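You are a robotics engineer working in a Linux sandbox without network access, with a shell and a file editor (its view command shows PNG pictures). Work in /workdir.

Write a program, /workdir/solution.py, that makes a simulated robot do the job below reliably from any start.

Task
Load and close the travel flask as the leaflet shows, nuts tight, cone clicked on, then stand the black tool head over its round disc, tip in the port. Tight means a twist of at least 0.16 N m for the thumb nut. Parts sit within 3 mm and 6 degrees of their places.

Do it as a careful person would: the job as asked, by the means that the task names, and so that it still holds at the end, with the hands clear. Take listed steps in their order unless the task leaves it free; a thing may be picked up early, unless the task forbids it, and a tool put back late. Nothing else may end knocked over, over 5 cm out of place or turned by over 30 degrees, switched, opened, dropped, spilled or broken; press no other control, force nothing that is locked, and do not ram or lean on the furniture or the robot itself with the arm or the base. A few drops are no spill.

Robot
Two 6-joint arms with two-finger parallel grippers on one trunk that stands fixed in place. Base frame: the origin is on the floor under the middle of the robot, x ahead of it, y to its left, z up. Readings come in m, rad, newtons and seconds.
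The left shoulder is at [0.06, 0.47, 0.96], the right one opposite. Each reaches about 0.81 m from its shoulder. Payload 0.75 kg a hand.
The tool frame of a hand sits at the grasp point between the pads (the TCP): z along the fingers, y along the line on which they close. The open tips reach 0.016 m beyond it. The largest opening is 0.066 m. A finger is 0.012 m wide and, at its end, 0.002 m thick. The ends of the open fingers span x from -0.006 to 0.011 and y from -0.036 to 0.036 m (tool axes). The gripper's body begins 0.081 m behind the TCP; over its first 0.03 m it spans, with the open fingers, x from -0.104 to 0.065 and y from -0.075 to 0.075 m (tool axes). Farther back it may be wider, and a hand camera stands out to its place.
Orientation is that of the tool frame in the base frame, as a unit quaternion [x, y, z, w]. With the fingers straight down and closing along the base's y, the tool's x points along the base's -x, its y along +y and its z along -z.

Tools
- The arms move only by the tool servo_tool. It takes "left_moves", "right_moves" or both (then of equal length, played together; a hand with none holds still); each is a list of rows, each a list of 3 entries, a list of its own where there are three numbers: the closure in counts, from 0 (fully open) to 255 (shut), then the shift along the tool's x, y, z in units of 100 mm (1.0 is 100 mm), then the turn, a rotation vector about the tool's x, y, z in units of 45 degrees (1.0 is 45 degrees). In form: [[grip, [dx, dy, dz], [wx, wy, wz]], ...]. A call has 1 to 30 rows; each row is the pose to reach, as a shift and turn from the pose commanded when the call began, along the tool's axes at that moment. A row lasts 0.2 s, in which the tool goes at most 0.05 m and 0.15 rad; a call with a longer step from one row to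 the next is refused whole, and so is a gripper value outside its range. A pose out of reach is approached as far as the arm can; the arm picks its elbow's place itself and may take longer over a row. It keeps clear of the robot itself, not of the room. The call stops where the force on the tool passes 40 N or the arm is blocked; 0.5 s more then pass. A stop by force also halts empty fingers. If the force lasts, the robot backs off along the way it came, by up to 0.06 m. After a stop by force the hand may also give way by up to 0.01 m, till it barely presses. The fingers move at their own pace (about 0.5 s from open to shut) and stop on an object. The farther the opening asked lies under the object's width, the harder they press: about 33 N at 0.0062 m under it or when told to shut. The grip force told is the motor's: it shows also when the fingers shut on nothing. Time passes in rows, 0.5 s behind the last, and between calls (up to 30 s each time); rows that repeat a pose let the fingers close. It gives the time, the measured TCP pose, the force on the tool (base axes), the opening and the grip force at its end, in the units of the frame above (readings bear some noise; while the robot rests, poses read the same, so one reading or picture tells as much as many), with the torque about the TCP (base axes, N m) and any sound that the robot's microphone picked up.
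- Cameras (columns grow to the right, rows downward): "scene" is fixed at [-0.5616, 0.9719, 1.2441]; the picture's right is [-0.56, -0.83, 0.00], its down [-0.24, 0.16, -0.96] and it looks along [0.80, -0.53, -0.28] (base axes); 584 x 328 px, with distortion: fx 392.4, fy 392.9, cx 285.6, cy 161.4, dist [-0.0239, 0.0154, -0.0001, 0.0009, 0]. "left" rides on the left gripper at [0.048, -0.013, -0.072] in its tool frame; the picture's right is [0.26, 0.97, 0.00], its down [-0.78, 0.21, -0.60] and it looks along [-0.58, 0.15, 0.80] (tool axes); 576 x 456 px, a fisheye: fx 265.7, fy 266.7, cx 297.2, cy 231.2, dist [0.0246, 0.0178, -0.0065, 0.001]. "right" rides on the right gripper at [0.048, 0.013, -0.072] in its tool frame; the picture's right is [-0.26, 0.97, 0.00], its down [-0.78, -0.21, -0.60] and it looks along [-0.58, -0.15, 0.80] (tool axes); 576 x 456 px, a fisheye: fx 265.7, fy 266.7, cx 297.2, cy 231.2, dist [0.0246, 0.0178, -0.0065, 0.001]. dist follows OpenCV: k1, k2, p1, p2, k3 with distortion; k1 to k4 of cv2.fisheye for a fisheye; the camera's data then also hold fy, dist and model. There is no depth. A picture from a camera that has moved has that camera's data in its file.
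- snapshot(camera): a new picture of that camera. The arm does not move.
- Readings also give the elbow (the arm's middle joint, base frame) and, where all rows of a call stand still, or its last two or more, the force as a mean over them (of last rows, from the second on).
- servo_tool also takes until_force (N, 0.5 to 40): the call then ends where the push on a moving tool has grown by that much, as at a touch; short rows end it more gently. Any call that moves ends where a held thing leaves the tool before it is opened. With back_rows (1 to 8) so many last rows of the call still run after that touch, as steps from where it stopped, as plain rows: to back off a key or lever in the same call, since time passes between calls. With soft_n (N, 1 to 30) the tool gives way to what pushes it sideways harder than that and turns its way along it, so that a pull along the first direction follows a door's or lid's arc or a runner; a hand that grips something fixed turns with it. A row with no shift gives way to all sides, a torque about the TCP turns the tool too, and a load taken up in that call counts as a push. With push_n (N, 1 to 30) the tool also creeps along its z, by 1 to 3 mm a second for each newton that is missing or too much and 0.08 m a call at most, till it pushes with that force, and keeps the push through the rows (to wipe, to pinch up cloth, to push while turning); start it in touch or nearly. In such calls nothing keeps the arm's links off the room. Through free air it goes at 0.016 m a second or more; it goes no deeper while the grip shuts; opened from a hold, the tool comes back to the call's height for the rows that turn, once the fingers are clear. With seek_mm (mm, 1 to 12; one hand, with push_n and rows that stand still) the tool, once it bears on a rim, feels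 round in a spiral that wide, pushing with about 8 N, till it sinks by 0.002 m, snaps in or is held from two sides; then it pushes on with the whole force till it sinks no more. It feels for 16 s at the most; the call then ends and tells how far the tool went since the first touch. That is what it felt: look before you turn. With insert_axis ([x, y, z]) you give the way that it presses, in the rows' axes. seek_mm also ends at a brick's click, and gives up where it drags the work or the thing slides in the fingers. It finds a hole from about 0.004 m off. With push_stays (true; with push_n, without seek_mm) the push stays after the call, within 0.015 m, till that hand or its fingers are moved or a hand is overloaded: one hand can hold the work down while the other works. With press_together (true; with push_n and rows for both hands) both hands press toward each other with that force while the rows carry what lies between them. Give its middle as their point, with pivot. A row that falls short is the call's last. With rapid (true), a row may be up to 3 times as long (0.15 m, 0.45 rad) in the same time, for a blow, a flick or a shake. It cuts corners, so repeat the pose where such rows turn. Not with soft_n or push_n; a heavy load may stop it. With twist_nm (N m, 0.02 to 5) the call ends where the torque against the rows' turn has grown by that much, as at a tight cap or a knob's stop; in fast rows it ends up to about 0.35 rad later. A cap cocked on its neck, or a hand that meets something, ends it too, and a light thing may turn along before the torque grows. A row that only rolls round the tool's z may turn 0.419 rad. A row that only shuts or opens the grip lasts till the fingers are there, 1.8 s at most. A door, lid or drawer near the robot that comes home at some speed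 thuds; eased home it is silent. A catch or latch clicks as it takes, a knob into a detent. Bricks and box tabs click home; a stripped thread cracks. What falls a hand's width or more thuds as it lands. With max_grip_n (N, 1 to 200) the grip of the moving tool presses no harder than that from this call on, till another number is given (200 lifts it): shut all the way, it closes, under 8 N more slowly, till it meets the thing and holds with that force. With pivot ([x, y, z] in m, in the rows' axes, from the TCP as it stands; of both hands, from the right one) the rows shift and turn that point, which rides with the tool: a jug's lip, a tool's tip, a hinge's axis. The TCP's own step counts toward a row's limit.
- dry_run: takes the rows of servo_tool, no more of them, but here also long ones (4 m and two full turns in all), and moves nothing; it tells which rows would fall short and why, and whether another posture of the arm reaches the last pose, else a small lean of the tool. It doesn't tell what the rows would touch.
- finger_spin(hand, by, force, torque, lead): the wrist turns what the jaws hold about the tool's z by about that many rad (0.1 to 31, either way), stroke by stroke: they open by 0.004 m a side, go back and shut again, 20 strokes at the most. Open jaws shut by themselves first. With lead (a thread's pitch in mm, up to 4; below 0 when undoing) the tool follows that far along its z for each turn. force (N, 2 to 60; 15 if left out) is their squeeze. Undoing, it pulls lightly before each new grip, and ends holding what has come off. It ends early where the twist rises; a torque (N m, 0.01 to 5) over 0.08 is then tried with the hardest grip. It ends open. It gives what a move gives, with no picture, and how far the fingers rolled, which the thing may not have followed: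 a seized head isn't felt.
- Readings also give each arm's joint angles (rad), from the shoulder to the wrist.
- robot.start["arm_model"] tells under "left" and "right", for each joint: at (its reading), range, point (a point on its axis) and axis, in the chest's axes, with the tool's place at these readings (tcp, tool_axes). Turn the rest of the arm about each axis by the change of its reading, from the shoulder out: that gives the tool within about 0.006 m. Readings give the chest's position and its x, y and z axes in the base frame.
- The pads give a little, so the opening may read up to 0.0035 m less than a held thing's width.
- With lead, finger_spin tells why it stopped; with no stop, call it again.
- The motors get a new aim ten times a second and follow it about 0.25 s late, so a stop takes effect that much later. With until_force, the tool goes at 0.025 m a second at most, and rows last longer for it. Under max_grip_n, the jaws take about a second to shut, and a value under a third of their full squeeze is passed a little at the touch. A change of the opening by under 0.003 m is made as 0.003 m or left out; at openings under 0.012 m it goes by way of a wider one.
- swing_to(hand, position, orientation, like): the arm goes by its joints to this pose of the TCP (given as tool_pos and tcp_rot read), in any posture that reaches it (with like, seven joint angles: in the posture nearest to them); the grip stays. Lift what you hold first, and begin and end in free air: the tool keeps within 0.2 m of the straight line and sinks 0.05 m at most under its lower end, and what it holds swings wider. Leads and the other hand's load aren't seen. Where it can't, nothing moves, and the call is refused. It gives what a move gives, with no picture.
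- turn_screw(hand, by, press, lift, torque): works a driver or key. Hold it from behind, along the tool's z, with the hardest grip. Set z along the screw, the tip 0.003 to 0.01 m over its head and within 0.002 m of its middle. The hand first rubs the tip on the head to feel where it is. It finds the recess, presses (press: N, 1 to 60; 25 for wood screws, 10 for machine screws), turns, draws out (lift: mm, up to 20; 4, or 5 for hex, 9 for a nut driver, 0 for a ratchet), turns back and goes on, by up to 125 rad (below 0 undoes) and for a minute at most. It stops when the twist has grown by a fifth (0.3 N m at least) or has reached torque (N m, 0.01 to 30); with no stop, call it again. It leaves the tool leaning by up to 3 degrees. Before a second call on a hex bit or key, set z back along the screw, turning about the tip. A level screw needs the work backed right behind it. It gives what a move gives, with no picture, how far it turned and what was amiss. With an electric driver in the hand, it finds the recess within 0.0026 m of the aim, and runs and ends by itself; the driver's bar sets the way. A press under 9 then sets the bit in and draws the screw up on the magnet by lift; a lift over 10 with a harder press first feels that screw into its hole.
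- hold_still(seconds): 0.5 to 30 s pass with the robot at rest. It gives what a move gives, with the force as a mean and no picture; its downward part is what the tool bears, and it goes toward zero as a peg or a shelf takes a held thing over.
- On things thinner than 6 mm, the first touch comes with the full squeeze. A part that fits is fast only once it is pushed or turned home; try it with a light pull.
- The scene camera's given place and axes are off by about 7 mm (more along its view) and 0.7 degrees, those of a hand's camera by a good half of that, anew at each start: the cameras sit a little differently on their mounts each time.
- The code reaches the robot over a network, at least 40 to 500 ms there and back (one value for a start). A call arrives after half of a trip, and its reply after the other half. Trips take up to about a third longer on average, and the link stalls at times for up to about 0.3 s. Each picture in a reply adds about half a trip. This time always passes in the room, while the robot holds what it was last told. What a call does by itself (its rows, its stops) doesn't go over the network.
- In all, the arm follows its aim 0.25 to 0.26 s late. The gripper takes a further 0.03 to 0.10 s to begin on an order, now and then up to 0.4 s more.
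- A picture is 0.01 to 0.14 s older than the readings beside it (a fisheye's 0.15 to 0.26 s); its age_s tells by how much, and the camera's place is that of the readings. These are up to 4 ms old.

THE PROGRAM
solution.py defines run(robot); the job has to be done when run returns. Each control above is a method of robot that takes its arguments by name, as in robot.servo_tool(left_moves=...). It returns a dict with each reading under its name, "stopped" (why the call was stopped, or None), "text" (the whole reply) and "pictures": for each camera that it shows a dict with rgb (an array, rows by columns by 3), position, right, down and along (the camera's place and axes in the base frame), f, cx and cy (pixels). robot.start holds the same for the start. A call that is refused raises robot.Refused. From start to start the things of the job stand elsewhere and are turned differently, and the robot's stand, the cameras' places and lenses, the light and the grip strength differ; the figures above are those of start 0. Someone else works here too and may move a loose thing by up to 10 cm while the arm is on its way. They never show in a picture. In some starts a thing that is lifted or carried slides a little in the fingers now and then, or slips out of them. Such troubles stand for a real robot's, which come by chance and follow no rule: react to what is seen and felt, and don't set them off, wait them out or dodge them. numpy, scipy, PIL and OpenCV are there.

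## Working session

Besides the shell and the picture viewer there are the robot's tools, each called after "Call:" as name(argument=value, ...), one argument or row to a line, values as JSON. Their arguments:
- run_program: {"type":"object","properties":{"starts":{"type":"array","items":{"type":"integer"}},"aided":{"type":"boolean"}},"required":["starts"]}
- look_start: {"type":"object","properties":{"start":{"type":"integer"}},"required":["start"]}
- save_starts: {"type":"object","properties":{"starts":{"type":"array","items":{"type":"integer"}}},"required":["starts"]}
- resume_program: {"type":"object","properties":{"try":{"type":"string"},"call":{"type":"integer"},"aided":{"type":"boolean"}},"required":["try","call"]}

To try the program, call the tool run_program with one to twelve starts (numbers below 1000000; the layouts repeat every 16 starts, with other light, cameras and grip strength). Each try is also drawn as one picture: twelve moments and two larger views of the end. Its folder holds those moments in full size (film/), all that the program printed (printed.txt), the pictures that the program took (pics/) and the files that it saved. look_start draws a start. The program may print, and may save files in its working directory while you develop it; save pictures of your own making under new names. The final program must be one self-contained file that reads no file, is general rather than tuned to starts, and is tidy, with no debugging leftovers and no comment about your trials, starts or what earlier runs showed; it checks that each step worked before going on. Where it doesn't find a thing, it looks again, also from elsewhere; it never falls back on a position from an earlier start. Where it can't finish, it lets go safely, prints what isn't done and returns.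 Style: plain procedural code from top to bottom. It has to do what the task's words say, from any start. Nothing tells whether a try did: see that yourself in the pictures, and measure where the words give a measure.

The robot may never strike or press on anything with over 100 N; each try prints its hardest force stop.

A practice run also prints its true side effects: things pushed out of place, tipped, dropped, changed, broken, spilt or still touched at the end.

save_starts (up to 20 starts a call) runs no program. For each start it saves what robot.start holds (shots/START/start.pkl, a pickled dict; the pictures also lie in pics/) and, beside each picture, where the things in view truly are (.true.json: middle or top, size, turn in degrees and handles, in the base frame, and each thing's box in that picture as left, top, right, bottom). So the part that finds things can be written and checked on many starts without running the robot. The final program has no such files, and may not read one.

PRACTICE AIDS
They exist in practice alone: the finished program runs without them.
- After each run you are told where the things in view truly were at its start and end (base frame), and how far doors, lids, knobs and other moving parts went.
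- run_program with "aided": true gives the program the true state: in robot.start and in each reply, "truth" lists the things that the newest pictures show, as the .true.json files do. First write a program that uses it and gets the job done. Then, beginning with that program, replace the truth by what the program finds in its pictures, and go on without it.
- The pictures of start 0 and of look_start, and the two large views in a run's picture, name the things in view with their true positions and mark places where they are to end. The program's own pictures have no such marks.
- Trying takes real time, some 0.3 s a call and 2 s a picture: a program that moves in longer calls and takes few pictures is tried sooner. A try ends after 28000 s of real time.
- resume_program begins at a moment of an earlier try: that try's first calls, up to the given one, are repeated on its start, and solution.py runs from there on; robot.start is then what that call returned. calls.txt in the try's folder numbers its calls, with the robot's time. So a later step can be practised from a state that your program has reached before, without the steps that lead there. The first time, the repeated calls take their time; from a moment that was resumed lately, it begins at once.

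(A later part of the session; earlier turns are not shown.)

```bash
cd /workdir && sed -n 520,1000p final.py
```

```text
def fit(edges, views, guess, covariance, dark_side=False, seed=0):
    """Move a body from a guessed pose till its edges lie on edges in the pictures.

    edges(T, view) gives the curve that the body shows at pose T. The result tells the pose, how
    firmly the pictures fix it, how many points were in view and what share of them found an edge.
    With a seed the search begins at a random pose round the guess.
    """
    rng, stiffness = np.random.default_rng(seed), np.linalg.inv(covariance)
    T = guess @ nudge(rng.multivariate_normal(np.zeros(6), covariance) * 0.8 * (seed > 0))
    result = Record(pose=guess, firmness=np.zeros((6, 6)), count=0, support=0.0)
    for search, window in ((1, 0), (0.12, 0), (0, 2), (0, 1.3), (0, 1), (0, 1)):
        curves = [(view, edges(T, view)) for view in views]
        scans = [edge_strengths(view, curve, T, 50 if search else 4, dark_side) for view, curve in curves if len(curve)]
        if sum(len(slope) for _, slope in scans) < 12:
            return result
        strength, slope = (np.vstack(column) for column in zip(*scans))
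        if search:
            few, strayed = slice(None, None, len(slope) // 260 + 1), gap(guess, T) * search ** 0.5
            T = T @ nudge(search_step(strength[few], slope[few], strayed, covariance * search, rng))
            continue
        offset, peak = nearest_edges(strength, window)
        sharp, step = np.clip(peak / 0.008 - 0.7, 0, 1), np.zeros(6)
        for _ in range(4):
            trust = sharp / (1 + ((offset - slope @ step) / window) ** 2) ** 2
            firmness = slope.T @ (slope * trust[:, None])
            step = np.linalg.solve(firmness + stiffness, slope.T @ (trust * offset) - stiffness @ gap(guess, T))
        T = T @ nudge(step)
    return Record(pose=T, firmness=firmness, count=len(slope), support=trust.mean())


def learn(arm, predict, measured, firmness):
    """Kalman update of an arm's state from a fitted camera pose; predict maps states to that pose."""
    for _ in range(3):
        now = predict(arm.state)
        slope = gap(now, predict(arm.state + 1e-5 * np.eye(30))).T / 1e-5
        covariance = slope @ arm.doubt @ slope.T
        gain = arm.doubt @ slope.T @ np.linalg.inv(covariance)
        arm.state = arm.state + gain @ gap(now, measured)
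    left = np.linalg.inv(np.linalg.inv(covariance) + firmness)
    arm.doubt = arm.doubt - gain @ (covariance - left) @ gain.T


def calibrate_mount(arm, views):
    """Find how the camera sits on the hand from the outlines of the fingers."""
    for view in views:
        view.camera = arm.mount
    found = fit(lambda T, view: apply_to_curve(T @ inverse(arm.mount), finger_edges(view.opening)),
                views, arm.mount, np.diag(DOUBT[MOUNT] ** 2), dark_side=True)
    if found.support < 0.5:
        return False
    learn(arm, lambda state: arm.mount @ nudge(state[..., MOUNT]), arm.mount @ inverse(found.pose) @ arm.mount,
          found.firmness * 4)
    return True


(X0, Y0), (X1, Y1) = BOARD
BOARD_EDGES = np.vstack([line((X0, Y0, 0), (X0, Y1, 0), 110), line((X1, Y0, 0), (X1, Y1, 0), 110),
                         line((X0, Y0, 0), (X1, Y0, 0), 40), line((X0, Y1, 0), (X1, Y1, 0), 40)])
FLASK_RIMS = np.vstack([circle(96.8 * MM, 88.3 * MM, 130), circle(68.4 * MM, 88.9 * MM, 60)])


def flask_edges(eye):
    """The edges of the flask and of the parts seated on it that face the eye."""
    riders = bodies([part for part in cell.parts if not part.seated])[1:]
    return np.vstack([apply_to_curve(cell.flask, FLASK_RIMS)] + [outline(*body, eye) for body in riders])


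def landmarks(eye):
    """The edges by which the hands find their places; the flask's only while it is sure to stand still."""
    return np.vstack([BOARD_EDGES, flask_edges(eye)]) if cell.flask_still else BOARD_EDGES


def localise(view):
    """Find the camera's pose from the edges of board and flask, and let the arm learn from it."""
    arm = view.arm
    if arm.looked_from is not None:
        kept = np.ones(30)
        kept[LOCAL] = np.exp(-length((view.q - arm.looked_from) * [4, 4, 4, 2, 2, 1]) - 0.05)
        arm.state = arm.state * kept
        arm.doubt = arm.doubt * np.outer(kept, kept) + np.diag((1 - kept ** 2) * DOUBT ** 2)
    arm.looked_from = view.q
    view.camera = guess = camera_pose(arm, view.q)
    mask_fingers(view)
    slope = gap(guess, camera_pose(arm, view.q, arm.state + 1e-5 * np.eye(30))).T / 1e-5
    screens, marks = bodies(), landmarks(guess[:3, 3])

    def edges(T, view):
        moved = apply_to_curve(T @ inverse(guess), marks)
        seen = Record(**{**vars(view), "camera": guess @ inverse(T) @ guess})
        return moved[visible(seen, marks[:, :3], screens)]

    covariance = slope @ arm.doubt @ slope.T
    found = fit(edges, [view], guess, covariance)
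    unsure = covariance[:3, :3].trace() > (5 * MM) ** 2
    for seed in range(1, 16 if unsure else 5 if found.support < 0.55 else 1):
        found = max(found, fit(edges, [view], guess, covariance, seed=seed), key=lambda each: each.support)
    view.support = found.support
    view.localised = found.support > 0.4 and found.count > 30
    if view.localised:
        learn(arm, lambda state: camera_pose(arm, view.q, state), guess @ inverse(found.pose) @ guess, found.firmness)
        view.camera = camera_pose(arm, view.q)
    return view.localised


def level_grid(low, high, z, step):
    x, y = np.meshgrid(np.arange(low[0], high[0], step), np.arange(low[1], high[1], step), indexing="ij")
    return np.stack([x, y, np.full_like(x, z)], -1)


def ring_response(image, radius, step):
    """For each cell of a top view, how much of a circle round it runs along edges."""
    dx, dy = (cv2.Sobel(image, cv2.CV_32F, *order) / 8 for order in ((0, 1), (1, 0)))
    power = (dx ** 2 + dy ** 2).sum(2)
    scale = np.sqrt(power) / (np.sqrt(power) + 0.03) / (power + 1e-9)
    half = int(radius / step) + 4
    x, y = np.mgrid[-half:half + 1, -half:half + 1] * step
    band = np.exp(-0.5 * ((np.hypot(x, y) - radius) / (0.6 * step + 0.015 * radius)) ** 2)
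    band, angle = band / band.sum(), 2 * np.arctan2(y, x)
    return (cv2.filter2D((dx ** 2 - dy ** 2).sum(2) * scale, -1, band * np.cos(angle))
            + cv2.filter2D(2 * (dx * dy).sum(2) * scale, -1, band * np.sin(angle)))


def spot_flask(view):
    """The point on the board under what looks most like the flask's two rims."""
    step = 2 * MM
    grid = level_grid((0.15, -0.4), (0.8, 0.6), BOARD_HEIGHT + FLANGE, step)
    image = sample(view.image, project(view, grid))
    response = np.minimum(ring_response(image, 68 * MM, step), ring_response(image, 97 * MM, step))
    return grid[np.unravel_index(response.argmax(), response.shape)] - FLANGE * UP


# ---------------------------------------------------------------- finding the parts

HUES = {"teal": (186, 22, 0.3), "purple": (266, 22, 0.25), "orange": (23, 16, 0.4), "brass": (42, 14, 0.25)}


def ramp(value, low, high):
    return np.clip((value - low) / (high - low), 0, 1)


def balance_colours(view):
    """Keep hue, saturation and brightness of a picture, judged against the grey-blue of the board."""
    points = level_grid(BOARD[0] + 8 * MM, BOARD[1] - 8 * MM, 0, 15 * MM).reshape(-1, 3)
    points = points[visible(view, points, bodies())]
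    if len(points) > 25:
        view.arm.board_colour = np.median(sample(view.rgb, project(view, points)), 0)
    balanced = cv2.GaussianBlur(view.rgb, (3, 3), 0) * [0.84, 0.91, 1.0] / view.arm.board_colour
    view.hsv = cv2.cvtColor(balanced.astype(np.float32), cv2.COLOR_RGB2HSV)
    view.glare = view.rgb.min(2) > 245


def likeness(view, colour):
    """How much each pixel looks like a part's colour."""
    hue, saturation, value = cv2.split(view.hsv)
    white = np.maximum(ramp(value, 1.03, 1.2), view.glare) * ramp(saturation, 0.32, 0.22)
    if colour == "white":
        return white
    if colour == "black":
        return ramp(value, 0.72, 0.58) * ramp(saturation, 0.33, 0.22)
    middle, width, least = HUES[colour]
    tinted = ramp(abs(hue - middle), 1.3 * width, 0.7 * width) * ramp(saturation, 0.6 * least, least)
    return np.maximum(tinted, 0.7 * white) if colour == "brass" else tinted


def silhouette(view, shape, T):
    mask = np.zeros_like(view.free)
    rims = [project(view, apply(T, circle(r, z, 32)[:, :3])) for r, z in shape.profile]
    for a, b, (_, rise) in zip(rims, rims[1:], np.diff(shape.profile, axis=0)):
        if rise > 0:
            cv2.fillConvexPoly(mask, cv2.convexHull(np.round(np.r_[a, b] * 16).astype(np.int32)), 1, shift=4)
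    return mask


def prospect(view, part, on_flask=False):
    """A view readied for one part: where its colour shows, and which pixels other things take up.

    What lies behind the part stays open as its backdrop, unless it has the part's colour.
    """
    free, eye = view.free.copy(), view.camera[:3, 3]
    flask = Record(shape=FLASK, pose=cell.flask, arm=None, colour=None, seated=True)
    for thing in [flask] + [other for other in cell.parts if other is not part and other.pose is not None]:
        behind = on_flask and thing.seated
        if part.pose is not None:
            behind = screened(thing.shape, pose_of(thing), 2 * pose_of(part)[:3, 3] - eye, eye[None]).any()
        if thing.colour == part.colour or not behind:
            free &= 1 - silhouette(view, thing.shape, pose_of(thing))
    if part.seat is not None:
        free &= silhouette(view, RING, cell.flask @ part.seat) <= silhouette(view, PUCK, cell.flask @ part.seat)
    return Record(**vars(view), like=likeness(view, part.colour), open=free, others=bodies([part]))


def colour_match(view, shape, T):
    """The shares of the part's colour within its silhouette and just outside it, and the pixels seen."""
    inside = silhouette(view, shape, T)
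    reach = 2 * int(4 * MM * view.focal[0] / length((T @ shape.middle)[:3, 3] - view.camera[:3, 3])) + 3
    around = (cv2.dilate(inside, np.ones((reach, reach), np.uint8)) - inside) & view.open
    if shape.bare:
        bare = np.zeros_like(inside)
        cv2.fillPoly(bare, [np.round(project(view, apply(T, circle(*shape.bare, 24)[:, :3]))).astype(np.int32)], 1)
        inside, around = inside & (1 - bare), around | bare & view.open
    eye, skin = view.camera[:3, 3], apply(T, shape.skin)
    skin += 5 * MM * unit(eye - skin)
    for other in view.others:
        hidden = skin[screened(*other, eye, skin)]
        if len(hidden):
            cv2.fillConvexPoly(inside, cv2.convexHull(project(view, hidden).astype(np.int32)), 0)
    inside &= view.free
    return cv2.mean(view.like, inside)[0], cv2.mean(view.like, around)[0], inside.sum()


def fit_part(part, views, guess, shifts, turns, seed=0):
    """Fit a part to pictures from a guess that is good to so many mm and degrees, and rate the fit."""
    shape, back = part.shape, inverse(part.shape.middle)

    def edges(T, view):
        curve = outline(shape, T @ back, view.camera[:3, 3])
        return curve[visible(view, curve[:, :3], view.others)]

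    found = fit(edges, views, guess @ shape.middle, spread(shifts, turns), seed=seed)
    found.pose = found.pose @ back
    inside, around, areas = np.array([colour_match(view, shape, found.pose) for view in views]).T
    found.filled, found.colour = [inside, inside - around] @ areas / (areas.sum() + 1)
    found.score = found.support + found.colour
    return found


def best_fit(part, views, guesses, shifts, turns):
    """The best of the fits from several guesses; all but the first begin somewhat off their guess."""
    return max((fit_part(part, views, guess, shifts, turns, seed) for seed, guess in enumerate(guesses)),
               key=lambda found: found.score)


def postures(part):
    """The ways in which a part may lie, each a turn of its upright pose, with their odds."""
    for tilt, headings, odds in part.shape.postures:
        for heading in np.arange(headings) * 2 * np.pi / headings:
            yield turn(Z, heading) @ turn(Y, tilt * DEG) @ turn(Z, -heading), odds


def resting(shape, posture, point):
    """The pose of a body that rests in a posture with its middle over a point."""
    T = shift(point[0], point[1]) @ posture @ inverse(shape.middle)
    skin = apply(T, shape.skin)
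    return shift(z=(ground(skin) - skin[:, 2]).max()) @ T


def likely_poses(part, views, low, high, level):
    """Poses on a level, best first, at which a part covers a patch of its colour or its rim lies on a circle."""
    step, shape = 2 * MM, part.shape
    grid = level_grid(low, high, level + min(0.7 * shape.height, 16 * MM), step)
    pixels = [project(view, grid) for view in views]
    weights = [sample(view.open, at) / length(grid - view.camera[:3, 3]) ** 4 for view, at in zip(views, pixels)]
    colour = sum(sample(view.like, at) * w for view, at, w in zip(views, pixels, weights)) / (sum(weights) + 1)
    half = int(1.5 * shape.size / step) + 2
    column = level_grid([-half * step] * 2, [(half + 0.5) * step] * 2, 0, step)
    found = []
    for posture, odds in postures(part):
        T = posture @ inverse(shape.middle)
        inside = np.any([distance(shape, T, column + z * UP) <= 0 for z in (-12 * MM, -4 * MM, 0, 4 * MM)], 0)
        near, far = (cv2.dilate(inside.astype(np.uint8), np.ones((size, size), np.uint8)) for size in (3, 11))
        response = cv2.filter2D(colour, -1, inside / inside.sum() - 0.8 * (far - near) / (far - near).sum(),
                                borderType=cv2.BORDER_CONSTANT)
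        if level and part.colour == "white":
            response = ring_response(sample(views[-1].image, pixels[-1]), shape.radius, step)
        for _ in range(3):
            at = np.unravel_index(response.argmax(), response.shape)
            if response[at] > 0.12:
                found.append((response[at] * odds, shift(z=level) @ resting(shape, posture, grid[at]), odds))
            response[length(grid - grid[at]) < min(1.3 * shape.radius, 35 * MM)] = 0
    return [guess[1:] for guess in sorted(found, key=lambda guess: -guess[0])]


def settle(part, views, found):
    """Fit a part on the bench again, moved along the line of sight till it rests there."""
    T, shape = found.pose, part.shape
    skin = apply(T, shape.skin)
    if skin[:, Z].min() > FLOOR / 2:
        return found
    propped = np.ptp(ground(skin)) > 0 or min(distance(*body, skin).min() for body in PEGS + bodies([part])) < 3 * MM
    level = lean(T) < (22 if not propped else 10 if shape is NUT else 7) * DEG
    T = tipped(T, UP) if level else T
    sight = (T @ shape.middle - views[0].camera)[:3, 3]
    for _ in range(2):
        skin = apply(T, shape.skin)
        T = shift(*sight / -sight[2] * np.clip((skin[:, 2] - ground(skin)).min(), -5 * MM, 5 * MM)) @ T
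    rested = fit_part(part, views, T, (1, 1, 0.5) if level else 0.5, (0.05, 0.05, 0.3) if level else (2, 2, 0.1))
    return rested if rested.score > found.score - (0.25 if level else 0.1) else found


def best_views(views, shape, T, count):
    """The views that show most of a body, and nearest."""
    skin = apply(T, shape.skin[::3])
    worth = np.array([visible(view, skin, view.others).mean() ** 2 / length(skin.mean(0) - view.camera[:3, 3])
                      for view in views])
    return [views[i] for i in np.argsort(-worth)[:count] if worth[i] >= 0.4 * worth.max()]


def detect(part, views, low=BENCH_TOP[0], high=BENCH_TOP[1], level=0):
    """Search pictures for a loose part within a rectangle, on the bench or on a level of the flask.

    Gives the best fit, or None.
    """
    views, best = [prospect(view, part, level > 0) for view in views], None
    wobble = max(part.shape.wobble, 7 * (level > 0))
    for guess, odds in likely_poses(part, views, low, high, level)[:part.shape.tries]:
        found = best_fit(part, best_views(views, part.shape, guess, 3), [guess] * (3 if level else 1), 5,
                         (wobble, wobble, 0.1))
        afloat = abs(room_at(apply(found.pose, part.shape.skin), [part]).min())
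        found.score -= 0.3 * ramp(afloat, 2 * MM, 12 * MM) + 0.15 * (1 - odds)
        if best is None or found.score > best.score:
            best = found
    if best:
        best.pose = settle(part, best_views(views, part.shape, best.pose, 3), best).pose
    if best and part.shape is LID:
        best.pose = turn_lid(views, best.pose)
    return best


# ---------------------------------------------------------------- planning

LIFT, BACK_OFF, HOP_COST = 30 * MM, 45 * MM, 1.2
ROUND = turn(Z, np.arange(24) * 15 * DEG)
MARGINS = np.r_[np.tile(np.repeat(np.interp(FINGER[:, 0], (-0.05, 0.01), (4 * MM, 0.8 * MM)), 6), 2),
                np.full(len(PALM), 4 * MM)]


def pinch(height, beyond, pitch, skew=0, middle=PAD_MIDDLE):
    """The hand's pose on a turned part, gripping across its axis at a height, the tips so far beyond it.

    With a positive pitch the hand leans so that its camera is raised. With a skew the fingers turn
    the part as they close.
    """
    return shift(z=height) @ turn(Y, np.pi + pitch) @ turn(Z, skew) @ shift(-middle, 0, beyond - FINGER_TIP)


def pinch_over(height, lowest, pitch, **options):
    """The same, as deep as keeps the finger tips over the lowest height."""
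    beyond = (height - lowest - 6.5 * MM * abs(np.sin(pitch))) / np.cos(pitch)
    return pinch(height, np.clip(beyond, 3 * MM, 11 * MM), pitch, **options)


def allow_grips(shape, width, room, grips, spins=ROUND):
    """Give a shape its grips, each a pose of the hand and a cost, and the turns that leave it alike."""
    shape.width, shape.opening, shape.spins = width * MM, min(width * MM + room * MM, FULL_OPENING), spins
    shape.grips, shape.grip_costs = (np.array(column) for column in zip(*grips))


def allow_last_resort(shape, width, room, grips, **traits):
    """Give a shape another way to be held, for when none of its usual grips can be reached."""
    shape.last_resort = Record(**{**vars(shape), **traits})
    allow_grips(shape.last_resort, width, room, grips, shape.spins)


PITCHES = np.array([-52, -46, -40, -32, -24, -16, -8, 0, 8, 16, 24, 31, 37]) * DEG
# Grips from the side or from below, for parts that have fallen over.
SIDEWAYS = np.array([side * angle for angle in (64, 78, 92, 115, 140) for side in (-1, 1)]) * DEG
allow_grips(PUCK, 12.2, 14, [(pinch_over(37.5 * MM, 28 * MM, p), 0) for p in PITCHES]
            + [(pinch(37.5 * MM, 5 * MM, p), 1) for p in SIDEWAYS[:6]])
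allow_grips(NUT, 24, 12, [(pinch_over(10.5 * MM, 4 * MM, p, middle=PAD_MIDDLE * (p != 0)), 0) for p in PITCHES]
            + [(pinch(10.5 * MM, 5 * MM if abs(p) < 2 else 1.5 * MM, p), 0.3) for p in SIDEWAYS])
allow_grips(DISC, 25.8, 14, [(pinch_over(16 * MM, 10.8 * MM, p), 0) for p in PITCHES])
allow_grips(CONE, 53.5, 13, [(pinch_over(8 * MM, 2.5 * MM, p), 0) for p in PITCHES]
            + [(pinch(2 * MM, 6 * MM, p), 1) for p in SIDEWAYS])
allow_grips(LID, 48.2, 16, [(turn(Z, a * side * DEG) @ shift(y=side * 72.6 * MM) @ pinch_over(5 * MM, MM, p * DEG), 0)
                            for side in (-1, 1) for a in (-32, -48, 148, 132) for p in (-15, 0, 15)], ROUND[:1])
# A puck that has fallen over in the flask is fished out by its body.
allow_last_resort(PUCK, 49.5, 9, [(pinch(8.5 * MM, 7 * MM, p * DEG), 0) for p in range(-165, 166, 15)])
# The tool head is carried near its centre of mass. Out of reach for that, it is first dragged by its thin tip.
allow_grips(TOOL, 29.5, 11.5, [(pinch(z * MM, 9 * MM, side * p * DEG), ((130 - z) / 30) ** 2) for side in (-1, 1)
                               for z, p in ((112, 62), (117, 72), (122, 81), (124, 90), (124, 102), (124, 114))],
            turn(Z, np.arange(72) * 5 * DEG))
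allow_last_resort(TOOL, 12, 9, [(pinch(z * MM, 4.5 * MM, side * p * DEG), 0) for side in (-1, 1)
                                for z, p in ((28, 97), (28, 109), (24, 120))], weight=1, balance=shift(z=28 * MM))


def room_at(points, without=()):
    """How far points are from the furniture and from all bodies but some parts."""
    low, high = points.reshape(-1, 3).min(0) - HALO / 2, points.reshape(-1, 3).max(0) + HALO / 2
    room = np.full(points.shape[:-1], HALO / 2)
    for corner, opposite in FURNITURE:
        if (corner < high).all() and (opposite > low).all():
            room = np.minimum(room, np.maximum(corner - points, points - opposite).max(-1))
    for shape, T in bodies(without):
        middle = (T @ shape.middle)[:3, 3]
        if length(middle - np.clip(middle, low, high)) < shape.size:
            room = np.minimum(room, distance(shape.hull or shape, T, points))
    return room


def clearance(arm, q, opening, without=(), load=None):
    """How much room the arm has to spare in postures q; load are points of a carried thing."""
    tool = tool_pose(arm, q)
    hand = apply(tool, np.vstack([finger_points(opening).reshape(-1, 3), PALM]))
    elbow, wrist = ((arm.base @ nudge(arm.state[BASE]) @ T)[..., None, :3, 3] for T in links(q + arm.state[OFFSET])[:2])
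    forearm = wrist + (elbow - wrist) * np.linspace(0, 0.8, 9)[:, None] - 22 * MM * UP
    palm = apply(forward(q), PALM) + arm.shoulder
    spare = np.min([(room_at(hand, without) - MARGINS).min(-1), room_at(forearm, without).min(-1) - 15 * MM,
                    np.maximum(palm[..., X] - PLATE_FRONT, palm[..., Z] - PLATE_TOP).min(-1) - 3 * MM], 0)
    return spare if load is None else np.minimum(spare, room_at(apply(tool, load), without).min(-1))


def posture_cost(arm, T, ease=0):
    """How awkward tool poses are: leaning, with a low camera, stretched or near a joint's end."""
    q = joints_for(arm, T)
    camera_height = unit(T[..., :3, :3] @ arm.mount[:3, 3])[..., 2]
    cost = (0.8 * (np.pi - lean(T)) ** 2 + 1.5 * ramp(camera_height, 0.75, -0.25) + 0.6 * ramp(q[..., 2], 0.85, 0.55)
            + 0.4 * ramp(q[..., 4], 0.7, 0.3) + 0.08 * q[..., 3] ** 2 + 0.015 * q[..., 5] ** 2
            + 0.6 * ramp(abs(q[..., 5]), 2.6, 3))
    return np.where(in_reach(q, ease), cost + 2 * ~in_reach(q), np.inf), q


def working_cost(arm, part, T, lift=np.eye(4), eased=False):
    """The cost of taking or leaving a part with the hand at poses T; lift shifts the part clear of its place.

    Eased, the margins to the joints' ends and to other things may be used up.
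    """
    ease, least = (0.05, -3.5 * MM) if eased else (0, 0)
    cost, q = posture_cost(arm, T, ease)
    cost[lean(T) < 95 * DEG] = np.inf
    aways = [joints_for(arm, away) for away in (lift @ T, T @ shift(z=-BACK_OFF))]
    for away in aways:
        within = in_reach(away, ease) | in_reach(away + 0.08 * ELBOW, ease)
        cost[~within | (abs(away - q).max(-1) > 0.7 + 3 * ease)] = np.inf
    spare = np.where(np.isfinite(cost), np.inf, -np.inf)
    for posture, allowance in zip([q, *aways], (0, 2 * MM, 2 * MM)):
        fine = spare > least
        if fine.any():
            spare[fine] = np.minimum(spare[fine], clearance(arm, posture[fine], part.shape.opening, [part]) + allowance)
    strain = (weight(q) + torques(q, forward(q)[..., :3, 3], -part.shape.weight * UP)) @ SHOULDER
    cost += 0.7 * np.clip(1 - spare / (5 * MM), 0, 2) ** 2 + 3 * ramp(strain, *SHOULDER_STRAIN)
    return np.where((spare > least) & (strain < SHOULDER_STRAIN[1] + 4 * ease), cost, np.inf)


def ways_up(part, arm):
    """The ways to lift a part, the best first, each a list of shifts.

    They lead out of the flask, out from under its collar or, with the heavy tool head, first toward the shoulder.
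    """
    skin = apply(inverse(cell.flask) @ part.pose, part.shape.skin)
    out, low, middle = length(skin[:, :2]).min(), skin[:, Z].min(), part.pose @ part.shape.balance
    beyond_board = min(middle[X, 3] - BOARD[1, X] - 30 * MM, 45 * MM)
    asides = [np.eye(4)]
    if low > FLOOR / 2:
        return [[shift(z=max(FLANGE + 10 * MM - low, LIFT))]]
    if out < FLASK.radius + 5 * MM:
        asides = [shift(*unit((middle - cell.flask)[:2, 3]) * (FLASK.radius + 8 * MM - out), 4 * MM)]
    elif part.shape is TOOL and beyond_board > 0:
        pull = unit((arm.base - middle)[:2, 3]) * beyond_board
        asides = [shift(*turn(Z, angle * DEG)[:2, :2] @ pull * share, 12 * MM)
                  for share in (1, 0.7, 0.4, 0) for angle in (0, 20, -20, 40, -40)]
    return [[aside, shift(z=LIFT) @ aside] for aside in asides]


def grip_table(part, T, lift, eased=False, spins=None):
    """For a part at pose T, the cost of each arm, grip and spin."""
    poses = T @ (part.shape.spins if spins is None else spins) @ part.shape.grips[:, None]
    return np.array([working_cost(arm, part, poses, lift, eased) for arm in cell.arms]) + part.shape.grip_costs[:, None]


def free_spots(part, any_tilt=False):
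    """Poses on the board in which a part can be put down for a new grip, each with a cost."""
    shape, leaning = part.shape, lean(part.pose) / DEG
    spots, tilts = [], [tilt for tilt in shape.rests if any_tilt or shape is TOOL or leaning > max(55, tilt - 15)]
    if shape is not TOOL:
        step = 30 * MM if tilts and not any_tilt else 15 * MM
        points = level_grid(BOARD[0] + 14 * MM, (BOARD[1, 0], 0.3 if shape is LID else 0), 0, step)
        spots = [frame(tipped(part.pose, UP)[:3, :3], point) for point in points.reshape(-1, 3)]
    for point in level_grid((-0.05, -0.29), (0.06, -0.15), 0, 0.045).reshape(-1, 3):
        axes = [(spin @ turn(Y, tilt * DEG))[:3, 2] for spin in ROUND[::3] for tilt in tilts]
        spots += [resting(shape, frame(tipped(part.pose, axis)[:3, :3]), point) for axis in axes]
    others, rated = bodies([part]) + PEGS, []
    for T in spots:
        skin = apply(T, shape.skin)
        beside_flask = length(skin[:, :2] - cell.flask[:2, 3]).min() - FLASK.radius - 3 * MM
        room = min(beside_flask, *(distance(*body, skin).min() for body in others))
        edge = min((skin[:, :2] - BOARD[0]).min(), (BOARD[1] - skin[:, :2]).min())
        if room > 7 * MM and edge > (-0.5 * shape.radius if shape.radius > 20 * MM and lean(T) < DEG else 0):
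            rated.append((T, 0.6 * ramp(room, 22 * MM, 5 * MM) + 0.3 * ramp(edge, 10 * MM, -10 * MM)))
    return rated
```

```bash
cd /workdir && sed -n 1000,1500p final.py
```

```text
def take_table(part):
    """The cost of each arm, grip and spin for a part where it lies; grips like those that failed cost more."""
    lift, poses = ways_up(part, cell.arms[0])[-1][-1], part.pose @ part.shape.spins @ part.shape.grips[:, None]
    table = grip_table(part, part.pose, lift, eased=part.shape is LID)
    if not np.isfinite(table.min()) and part.shape is not TOOL:
        table = grip_table(part, part.pose, lift, eased=True)
    for side, T, penalty in part.failed_grips:
        unlike = length(gap(T, poses.reshape(-1, 4, 4)) * [30, 30, 30, 1, 1, 1])
        table[side] += penalty * ramp(unlike, 0.8, 0).reshape(poses.shape[:2])
    return table


def new_hop(part, table, side, kind, **more):
    """A grip of some kind for an arm, at its best spin in a table of costs."""
    spin = part.shape.spins[table[side, kind].argmin()]
    return Record(side=side, kind=kind, grip=spin @ part.shape.grips[kind], **more)


def plan(part, goal):
    """The next hop of the cheapest way to a goal: arm, hand pose, and where the part goes.

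    Each hop that has been made raises the cost of another, and more so of one to the same spot.
    """
    take, end, hop_cost = take_table(part), cell.flask @ goal.on_flask, HOP_COST * (1 + len(goal.stops) ** 2 / 4)
    put = grip_table(part, end, shift(z=goal.rise)).min(-1) * goal.weight + goal.grip_costs
    ways = [(take.min(-1) + put, end)]
    if np.isfinite(take.min()) and ways[0][0].min() > take.min() + put.min() + hop_cost:
        spots, spins = free_spots(part), part.shape.spins[::len(part.shape.spins) // 25 + 1]
        tables = np.array([grip_table(part, T, shift(z=LIFT), spins=spins).min(-1) + cost
                           + sum(length((T - stop)[:3, 2:] @ [0.03, 1]) < 10 * MM for stop in goal.stops)
                           for T, cost in spots]).reshape((-1,) + put.shape)
        onward = np.minimum(put, (tables + (tables + put).min((1, 2), keepdims=True)).min(0, initial=np.inf) + hop_cost)
        ways += [(take.min(-1) + table + (table + onward).min() + hop_cost, T) for table, (T, _) in zip(tables, spots)]
    costs, place = min(ways, key=lambda way: way[0].min())
    if not np.isfinite(costs.min()):
        return None
    return new_hop(part, take, *np.unravel_index(costs.argmin(), costs.shape), place=place, last=place is end)


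def plan_drag(tool, arm, hand):
    """How to bring the tool head nearest to an arm that holds up its tip: a swing about its head, and then a pull."""
    head = shift(*apply(tool.pose, [[0, 0, 152 * MM]])[0])
    level = tipped(frame(tool.pose[:3, :3]), tool.pose[:3, Z] * [1, 1, 0.2])
    skin = apply(shift(z=2 * MM) @ head @ level @ shift(z=-152 * MM), TOOL.skin)
    best = np.inf, np.eye(4), np.eye(4)
    for swung in head @ turn(Z, np.arange(-45, 46, 7.5) * DEG) @ inverse(head):
        for pull in np.arange(10) * 10 * MM:
            pulled = swung @ shift(*-pull * tool.pose[:2, Z])
            ahead = apply(swung @ shift(*-(pull + 8 * MM) * tool.pose[:2, Z]), skin)
            if (room_at(ahead, [tool]).min() < 1 * MM
                    or abs(joints_for(arm, pulled @ hand) - joints_for(arm, hand)).max() > np.pi
                    or np.isinf(working_cost(arm, tool, (pulled @ hand)[None], eased=True)[0])):
                break
            far = length((pulled @ tool.pose @ TOOL.balance - arm.base)[:2, 3])
            best = min(best, (far, swung, pulled), key=lambda option: option[0])
    return best[1:]


# ---------------------------------------------------------------- moving

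FAST, SLOW, CREEP, ROWS = 28 * MM, 9 * MM, 2 * MM, 30
PARKED = np.array([0, -0.3, 1.55, 0, 1.75, 0])


def order(name, **arguments):
    try:
        reply = getattr(cell.robot, name)(**arguments)
    except cell.robot.Refused as refusal:
        raise Trouble(f"the robot refused a call ({refusal})") from refusal
    take_readings(reply)
    cell.sounds += [line for line in reply["text"].splitlines() if line.startswith("heard:")]
    return reply


def sag(arm, q):
    """How far the joints give way under the weight of the arm and of what it holds."""
    if not arm.part:
        return SAG * weight(q)
    middle = (forward(q) @ arm.part.in_hand @ arm.part.shape.balance)[:3, 3]
    return SAG * (weight(q) + torques(q, middle, -arm.part.shape.weight * UP))


def slack(sagged):
    return SLACK + LOADED_SLACK * abs(sagged)


def lose_aim(arm):
    """The robot has changed the commanded pose by itself, so it can only be guessed."""
    arm.aim, arm.aim_known = arm.q - sag(arm, arm.q), False


def holds(arm, shape):
    return -5 * MM < arm.opening - shape.width < 3 * MM


def play(arm, aims, **options):
    """Command a row of joint aims. Tells whether the robot stopped on the way."""
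    for some in np.split(aims, np.arange(ROWS, len(aims), ROWS)):
        steps = gap(forward(arm.aim), forward(some))
        if length(steps[:, :5]).max() < 1e-9:
            steps[:, 5] = np.unwrap(steps[:, 5])
        steps = np.round(steps / np.repeat([0.1, 45 * DEG], 3), 6)
        rows = [[arm.grip, step[:3].tolist(), step[3:].tolist()] for step in steps]
        reply = order("servo_tool", **{arm.name + "_moves": rows}, **options)
        stopped = reply["stopped"] or "out of reach" in reply["text"]
        arm.aim = some[-1]
        if stopped or "push_n" in options:
            lose_aim(arm)
        if reply["stopped"]:
            cell.flask_still = False
        if arm.part and not holds(arm, arm.part.shape):
            raise Lost(f"the {arm.part.name} slipped out of the fingers")
        if stopped:
            return True
    return False


def roll(arm, angle, step, **options):
    """Turn only the wrist's last joint, so far a row. Tells whether the robot stopped on the way."""
    angles = np.r_[np.linspace(0, angle, int(abs(angle) / step) + 2)[1:], angle, angle]
    return play(arm, arm.aim + ROLL * angles[:, None], **options)


def densely(vias, count=24):
    vias = np.array(vias)
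    return np.vstack([np.linspace(a, b, count, endpoint=False) for a, b in zip(vias, vias[1:])] + [vias[-1]])


def rows_needed(path, pace):
    """How many rows each step of a path through postures takes at a pace."""
    steps = gap(forward(path[:-1]), forward(path[1:]))
    return np.maximum(length(steps[:, :3]) / pace, length(steps[:, 3:]) / min(0.1, 9 * pace))


def move(arm, vias, pace=FAST, **options):
    """Go through joint readings, so far a row. Each joint is led by as much as friction holds it back."""
    path = densely([arm.q, *vias])
    effort = np.r_[0, np.cumsum(rows_needed(path, pace))]
    share = np.linspace(0, 1, int(1.2 * effort[-1]) + 3)[1:]
    share = share - 0.2 * np.sin(2 * np.pi * share) / (2 * np.pi)
    sagged = sag(arm, arm.q)
    lead = np.clip((arm.aim - arm.q + sagged) / slack(sagged), -1, 1)
    expected, aims = arm.q, []
    for q in np.stack([np.interp(share * effort[-1], effort, column) for column in path.T], 1):
        moves, sagged = abs(q - expected) > 0.6e-3, sag(arm, q)
        lead = np.where(moves, np.sign(q - expected), lead)
        expected = np.where(moves, q, expected)
        aims.append(np.clip(expected - sagged + lead * slack(sagged), *JOINT_ENDS))
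    catch_up = np.linspace(arm.aim, aims[0], int(rows_needed(np.array([arm.aim, aims[0]]), 40 * MM)[0] / 1.2) + 2)
    return play(arm, np.array([*catch_up[1:-1], *aims, *aims[-1:] * 3]), **options)


def unwound(arm, poses):
    """The joint readings along a row of tool poses, without jumps by full turns."""
    return np.unwrap(np.vstack([arm.q, joints_for(arm, poses)]), axis=0)[1:]


def straight(arm, poses):
    """The joint readings along straight lines from where the tool is through poses."""
    poses = [tool_pose(arm), *poses]
    return unwound(arm, np.vstack([between(A, B, np.arange(1, 6) / 5) for A, B in zip(poses, poses[1:])]))


def glide(arm, *poses, pace=SLOW):
    move(arm, straight(arm, poses), pace)


def roomiest(arm, ways):
    """Of some ways, each a list of tool poses, the first one that leaves the arm room; or else the least tight."""
    spare = [clearance(arm, straight(arm, way), arm.opening, [arm.part]).min() for way in ways]
    return ways[np.argmax(np.minimum(spare, 1 * MM) - np.linspace(0, 2 * MM, len(ways)))]


def steer(arm, T, tolerance, point=np.eye(4), tries=6):
    """Correct the tool's pose till a point of the hand is where it would be at pose T."""
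    for attempt in range(tries + 1):
        goal = unwound(arm, T)[0]
        wrist_off = abs(goal - arm.q)[3:] > [0.012, 0.012, 0.008]
        goal[3:] = np.where(wrist_off, goal[3:], arm.q[3:])
        for _ in range(2):
            near = tool_pose(arm, goal + np.r_[np.zeros((1, 6)), 1e-5 * np.eye(6)[:3]]) @ point
            goal[:3] += np.linalg.solve((near[1:, :3, 3] - near[0, :3, 3]).T / 1e-5, (T @ point - near[0])[:3, 3])
        miss = (tool_pose(arm) @ point - T @ point)[:3, 3]
        if attempt == tries or (length(miss * [1, 1, 0.5]) < tolerance and not wrist_off.any()):
            return length(miss[:2])
        move(arm, [goal], SLOW)


def set_opening(arm, opening):
    grip = int(np.clip(255 * (1 - opening / FULL_OPENING), 0, 255))
    if grip != arm.grip:
        arm.grip = grip
        play(arm, np.array([arm.aim] * 3))


def ways_to(arm, goal):
    """Ways to a posture, the lowest first.

    They go up at the shoulder, across and down again; then the same after a step back or aside; then by
    random detours.
    """
    start, backed = arm.q, unwound(arm, tool_pose(arm) @ shift(z=-BACK_OFF))[0]
    lifts = np.array(sorted(np.ndindex(7, 7), key=lambda lift: sum(lift) + 0.3 * max(lift))) * 0.07
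    for aside in (start, backed, start + 0.15 * WAIST, start - 0.15 * WAIST):
        if aside is not backed or in_reach(backed) and abs(backed - start).max() < 1:
            for first, second in lifts:
                yield [aside, aside - first * SHOULDER, goal - second * SHOULDER, goal]
    rng = np.random.default_rng(0)
    for scatter in np.linspace(0.3, 1.2, 80):
        first, second, third = rng.uniform(0, 0.35, 3)
        detour = (start + goal) / 2 - second * SHOULDER + rng.normal(0, [0.15, 0.2, 0.3, 0.7, 0.5, 0.9]) * scatter
        yield [start - first * SHOULDER, np.clip(detour, LOWEST, HIGHEST), goal - third * SHOULDER, goal]


def route(arm, goal, room):
    """The first way to a posture that keeps so much room round arm and load, or else the best one."""
    part, best = arm.part, None
    load = apply(part.in_hand, part.shape.skin) if part else None
    for vias in ways_to(arm, goal):
        path = np.vstack([np.linspace(a, b, int(length((b - a) * [25, 20, 15, 6, 8, 5])) + 2)
                          for a, b in zip([arm.q] + vias, vias)])
        spare = clearance(arm, path, arm.opening, [part], load)
        tips = tool_pose(arm, path)[:, :3, 3]
        from_ends = length(tips - tips[0]), length(tips - tips[-1])
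        wanted = np.minimum(np.minimum(spare[0] + 0.3 * from_ends[0], spare[-1] + 0.3 * from_ends[1]), room)
        lack = max((wanted - spare).max(), (min(tips[0, 2], tips[-1, 2], 70 * MM) - tips[:, 2]).max())
        if best is None or lack < best[0]:
            best = lack, vias
        if lack < 2 * MM:
            break
    return best[1]


def swing(arm, q):
    """Go to a posture by the robot's own way, after which the commanded pose is known."""
    aim = q - sag(arm, q)
    T = frame(position=arm.shoulder) @ forward(aim)
    with suppress(Trouble):
        reply = order("swing_to", hand=arm.name, position=T[:3, 3].tolist(),
                      orientation=Rotation.from_matrix(T[:3, :3]).as_quat().tolist(),
                      like=np.insert(aim * arm.signs, 2, 0).tolist())
        arm.aim, arm.aim_known = aim, not reply["stopped"]


def go(arm, q):
    """Take an arm to a posture through free air; if it is stopped, it rises and takes a wider way."""
    for room in (14 * MM, 20 * MM, 24 * MM):
        if not arm.aim_known:
            swing(arm, arm.q)
        move(arm, route(arm, q, room))
        if length(gap(forward(q), forward(arm.q)) * [1, 1, 1, 0.1, 0.1, 0.1]) < 20 * MM:
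            return
        move(arm, [arm.q - 0.08 * SHOULDER], SLOW)
    raise Trouble(f"the {arm.name} arm does not get through")


def park(arm):
    if not arm.parked:
        go(arm, PARKED)
        arm.parked = True


def travel(arm, T):
    """Take a hand to a pose through free air, with the other one out of the way."""
    for other in cell.arms:
        if other is not arm:
            park(other)
    arm.parked = False
    go(arm, joints_for(arm, T))


# ---------------------------------------------------------------- looking

def snap(arm):
    order("hold_still", seconds=0.5)
    return new_view(arm, cell.robot.snapshot(camera=arm.name)["pictures"][arm.name])


def look(arm):
    arm.view = snap(arm)
    localise(arm.view)
    balance_colours(arm.view)
    return arm.view


def viewpoint(arm, point, away, unlike=()):
    """A hand pose that shows a point from so far beyond the finger tips, and its cost."""
    poses = (shift(*point) @ ROUND[:, None] @ turn(Y, np.pi + np.arange(-50, 51, 10) * DEG)
             @ shift(0, 0, -away - FINGER_TIP)).reshape(-1, 4, 4)
    cost, q = posture_cost(arm, poses)
    fine = np.isfinite(cost)
    if fine.any():
        cost[fine] += np.where(clearance(arm, q[fine], FULL_OPENING) > 14 * MM, 0, np.inf)
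    cost += np.where(poses[:, 2, 3] > 75 * MM, 0.1 * length(q - arm.q), np.inf)
    eyes = (poses @ arm.mount)[:, :3, 3]
    for view in unlike:
        cost += 2 * ramp(length(eyes - view.camera[:3, 3]), 90 * MM, 0)
    return poses[cost.argmin()], cost.min()


def look_at(point, away, unlike=(), arms=None):
    """Look at a point with whichever free hand sees it best."""
    options = [(*viewpoint(arm, point, away, unlike), arm) for arm in arms or cell.arms if not arm.part]
    T, cost, arm = min(options, key=lambda option: option[1] + 0.3 * option[2].parked)
    if not np.isfinite(cost):
        return None
    travel(arm, T)
    set_opening(arm, FULL_OPENING)
    return look(arm)


def find_rings(view):
    """Learn how the flask is turned and which ring has which puck's colour. Tells whether all three show."""
    pucks = [part for part in cell.parts if part.shape is PUCK]
    turns = turn(Z, np.arange(-60, 60) * DEG)
    points = apply(turns[:, None] @ SEATS, circle(27.2 * MM, RING.height, 40)[:, :3]).reshape(-1, 40, 3)
    seen = visible(view, points.reshape(-1, 3), bodies()).reshape(-1, 40)
    match = np.array([(sample(likeness(view, puck.colour), project(view, points)) * seen).sum(1) / (seen.sum(1) + 5)
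                      for puck in pucks]).reshape(len(pucks), len(turns), len(SEATS))
    best = match.max(2).sum(0).argmax()
    seats = match[:, best].argmax(1)
    if len(set(seats)) < len(pucks) or match[:, best].max(1).min() < 0.2:
        return False
    cell.flask = turns[best]
    for puck, seat in zip(pucks, seats):
        puck.seat = SEATS[seat]
    return True


def shows_flask(view):
    """Set the frame of the work where a picture seems to show the flask. Tells whether all else fits."""
    origin = spot_flask(view)
    for arm in cell.arms:
        arm.base = frame(position=arm.shoulder - origin)
    if localise(view) and view.support > 0.6:
        balance_colours(view)
        if find_rings(view):
            return True
    for arm in cell.arms:
        arm.base = frame(position=arm.shoulder)
        forget(arm)
    return False


def find_flask():
    """Look for the flask with the left hand's camera, from where it is and then from place to place."""
    arm = cell.arms[0]
    if shows_flask(new_view(arm, cell.robot.start["pictures"][arm.name])):
        return
    for x, y in ((0.3, 0.1), (0.38, 0.16), (0.32, 0.26), (0.32, -0.02), (0.42, 0.06)):
        swing(arm, backward(shift(*([x, y, 1.08] - arm.shoulder)) @ turn(Y, 172 * DEG)))
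        if shows_flask(snap(arm)):
            return
    raise Trouble("the flask was not found")


def calibrate(arm):
    """Learn how a hand's camera sits, against the light board, and then where the arm stands."""
    views = []
    for attempt in range(4):
        travel(arm, viewpoint(arm, (0, (0.22 + 0.03 * attempt) * arm.side, 0), 0.16, views)[0])
        for opening in (30 * MM, FULL_OPENING):
            set_opening(arm, opening)
            views.append(snap(arm))
        if calibrate_mount(arm, views):
            flask = look_at((-0.03, (0.06 + 0.03 * attempt) * arm.side, 0.05), 0.16, arms=[arm])
            if flask and flask.support > 0.55 and localise(views[-1]):
                balance_colours(views[-1])
                return [flask, views[-1]]
        forget(arm)
    raise Trouble(f"the {arm.name} hand's camera does not find the board")


def believable(found):
    return found is not None and found.support > 0.45 and found.colour > 0.15 and found.score > 0.85


def refit(part, views):
    """Fit a part near its known place, and tell whether it is still there."""
    views = [prospect(view, part) for view in views]
    found = fit_part(part, views, part.pose, 3, (part.shape.wobble / 2,) * 2 + (0.1,))
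    found = settle(part, views, found)
    if part.shape is LID:
        found.pose = turn_lid(views, found.pose)
    if believable(found):
        part.pose = found.pose
    return believable(found)


def spot(part, views, known, close_by):
    """The best believable fit of a part in some pictures, or None: close to where it was known, or anywhere.

    A part that was known to be aloft may have fallen into the flask or onto it.
    """
    fits, area = [], BENCH_TOP
    if close_by:
        part.pose, area = known, (known @ part.shape.middle)[:2, 3] + [[-0.14], [0.14]]
        seen = [prospect(view, part) for view in views]
        fits.append(settle(part, seen, best_fit(part, seen, [known] * 10, 6, (10, 10, 0.1))))
        fits[0].score -= 0.2
    part.pose = None
    fits.append(detect(part, views, *area))
    if over_flask(known):
        fits += [detect(part, views, *cell.flask[:2, 3] + [[-0.11], [0.11]], level)
                 for level in (FLOOR + 3 * MM, FLANGE + LID_TOP / 2)]
    return max(filter(believable, fits), key=lambda found: found.score, default=None)


def over_flask(T):
    return T is not None and T[Z, 3] > FLOOR / 2 and length((T - cell.flask)[:2, 3]) < FLASK.radius + 60 * MM


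def search(part, views=()):
    """Find a part that is not where it was: in the pictures at hand, close by, then from place to place."""
    known, views = part.pose, list(views)
    points = [(x, y, 0) for y in (-0.2, -0.36, 0.2, 0, -0.5) for x in (-0.08, 0.12)]
    if known is not None:
        near = (known @ part.shape.middle)[:3, 3] * [1, 1, 0]
        points = [near, near] + sorted(points, key=lambda point: length(point - near))
    if over_flask(known):
        points = [cell.flask[:3, 3] + FLANGE * UP] * 3 + points[1:]
    for attempt, point in enumerate([None] + points):
        view = point is not None and look_at(point, 0.15 - point[Z] / 2, views)
        if view and view.localised:
            views.append(view)
        if len(views) > over_flask(known):
            found = spot(part, views[-4:], known, known is not None and attempt < 3)
            if found:
                part.pose = found.pose
                return
    raise Trouble(f"the {part.name} was not found")


def look_again(part, views):
    """Add a new side's view of a part that seems to lie out of every hand's reach, and fit it anew."""
    view = len(views) < 3 and look_at((part.pose @ part.shape.middle)[:3, 3], 0.09, views)
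    if not view:
        raise Trouble(f"no hand can bring the {part.name} to its place")
    views.append(view)
    if not refit(part, views):
        search(part, views)


def others_moved(view, but):
    """Whether a picture shows that other loose parts have been moved; their new places are kept."""
    moved = False
    for part in cell.parts:
        if part is but or part.pose is None or part.seated or length((part.pose - view.camera)[:3, 3]) > 0.25:
            continue
        seen, known = prospect(view, part), part.pose
        if (visible(view, apply(known, part.shape.skin), seen.others).mean() > 0.8
                and np.subtract(*colour_match(seen, part.shape, known)[:2]) < 0.15 and not refit(part, [view])):
            part.pose = None
            found = detect(part, [view], known[:2, 3] - 0.13, known[:2, 3] + 0.13)
            part.pose = found.pose if believable(found) else known
            moved |= length((part.pose - known)[:2, 3]) > 10 * MM
    return moved


def slide_flask(slide):
    """Move the flask's known place, and with it all that it carries."""
    cell.flask = slide @ cell.flask
    for part in cell.parts:
        if part.seated:
            part.pose = slide @ part.pose


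def fit_flask(view, doubt):
    """Fit the flask by its rims, rings and riders, within so many mm and degrees. Tells whether it was found."""
    riders = bodies([part for part in cell.parts if not part.seated])
    rings = [cell.flask @ part.seat for part in cell.parts if part.shape is PUCK and not part.seated]

    def edges(T, view):
        slide = T @ inverse(cell.flask)
        seen = Record(**{**vars(view), "camera": inverse(slide) @ view.camera})
        eye = seen.camera[:3, 3]
        curve = np.vstack([flask_edges(eye)] + [outline(RING, ring, eye) for ring in rings])
        return apply_to_curve(slide, curve[visible(seen, curve[:, :3], riders)])

    found = max((fit(edges, [view], cell.flask, spread((doubt, doubt, 0.5), (0.1, 0.1, doubt)), seed=seed)
                 for seed in range(doubt)), key=lambda each: each.support)
    if found.support > 0.5:
        slide_flask(cell.flask @ nudge(gap(cell.flask, found.pose) * [1, 1, 0, 0, 0, 1]) @ inverse(cell.flask))
    return found.support > 0.5


def follow_flask():
    """Find the flask again, since it may have slid on the board."""
    cell.flask_still, views = False, []
    for doubt in (3, 8, 16):
        view = look_at((cell.flask @ shift(z=FLANGE))[:3, 3], 0.13, views)
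        if view and fit_flask(view, doubt):
            cell.flask_still = True
            return
        views += [view] if view else []
    raise Trouble("the flask was lost from sight")


def turn_lid(views, T):
```

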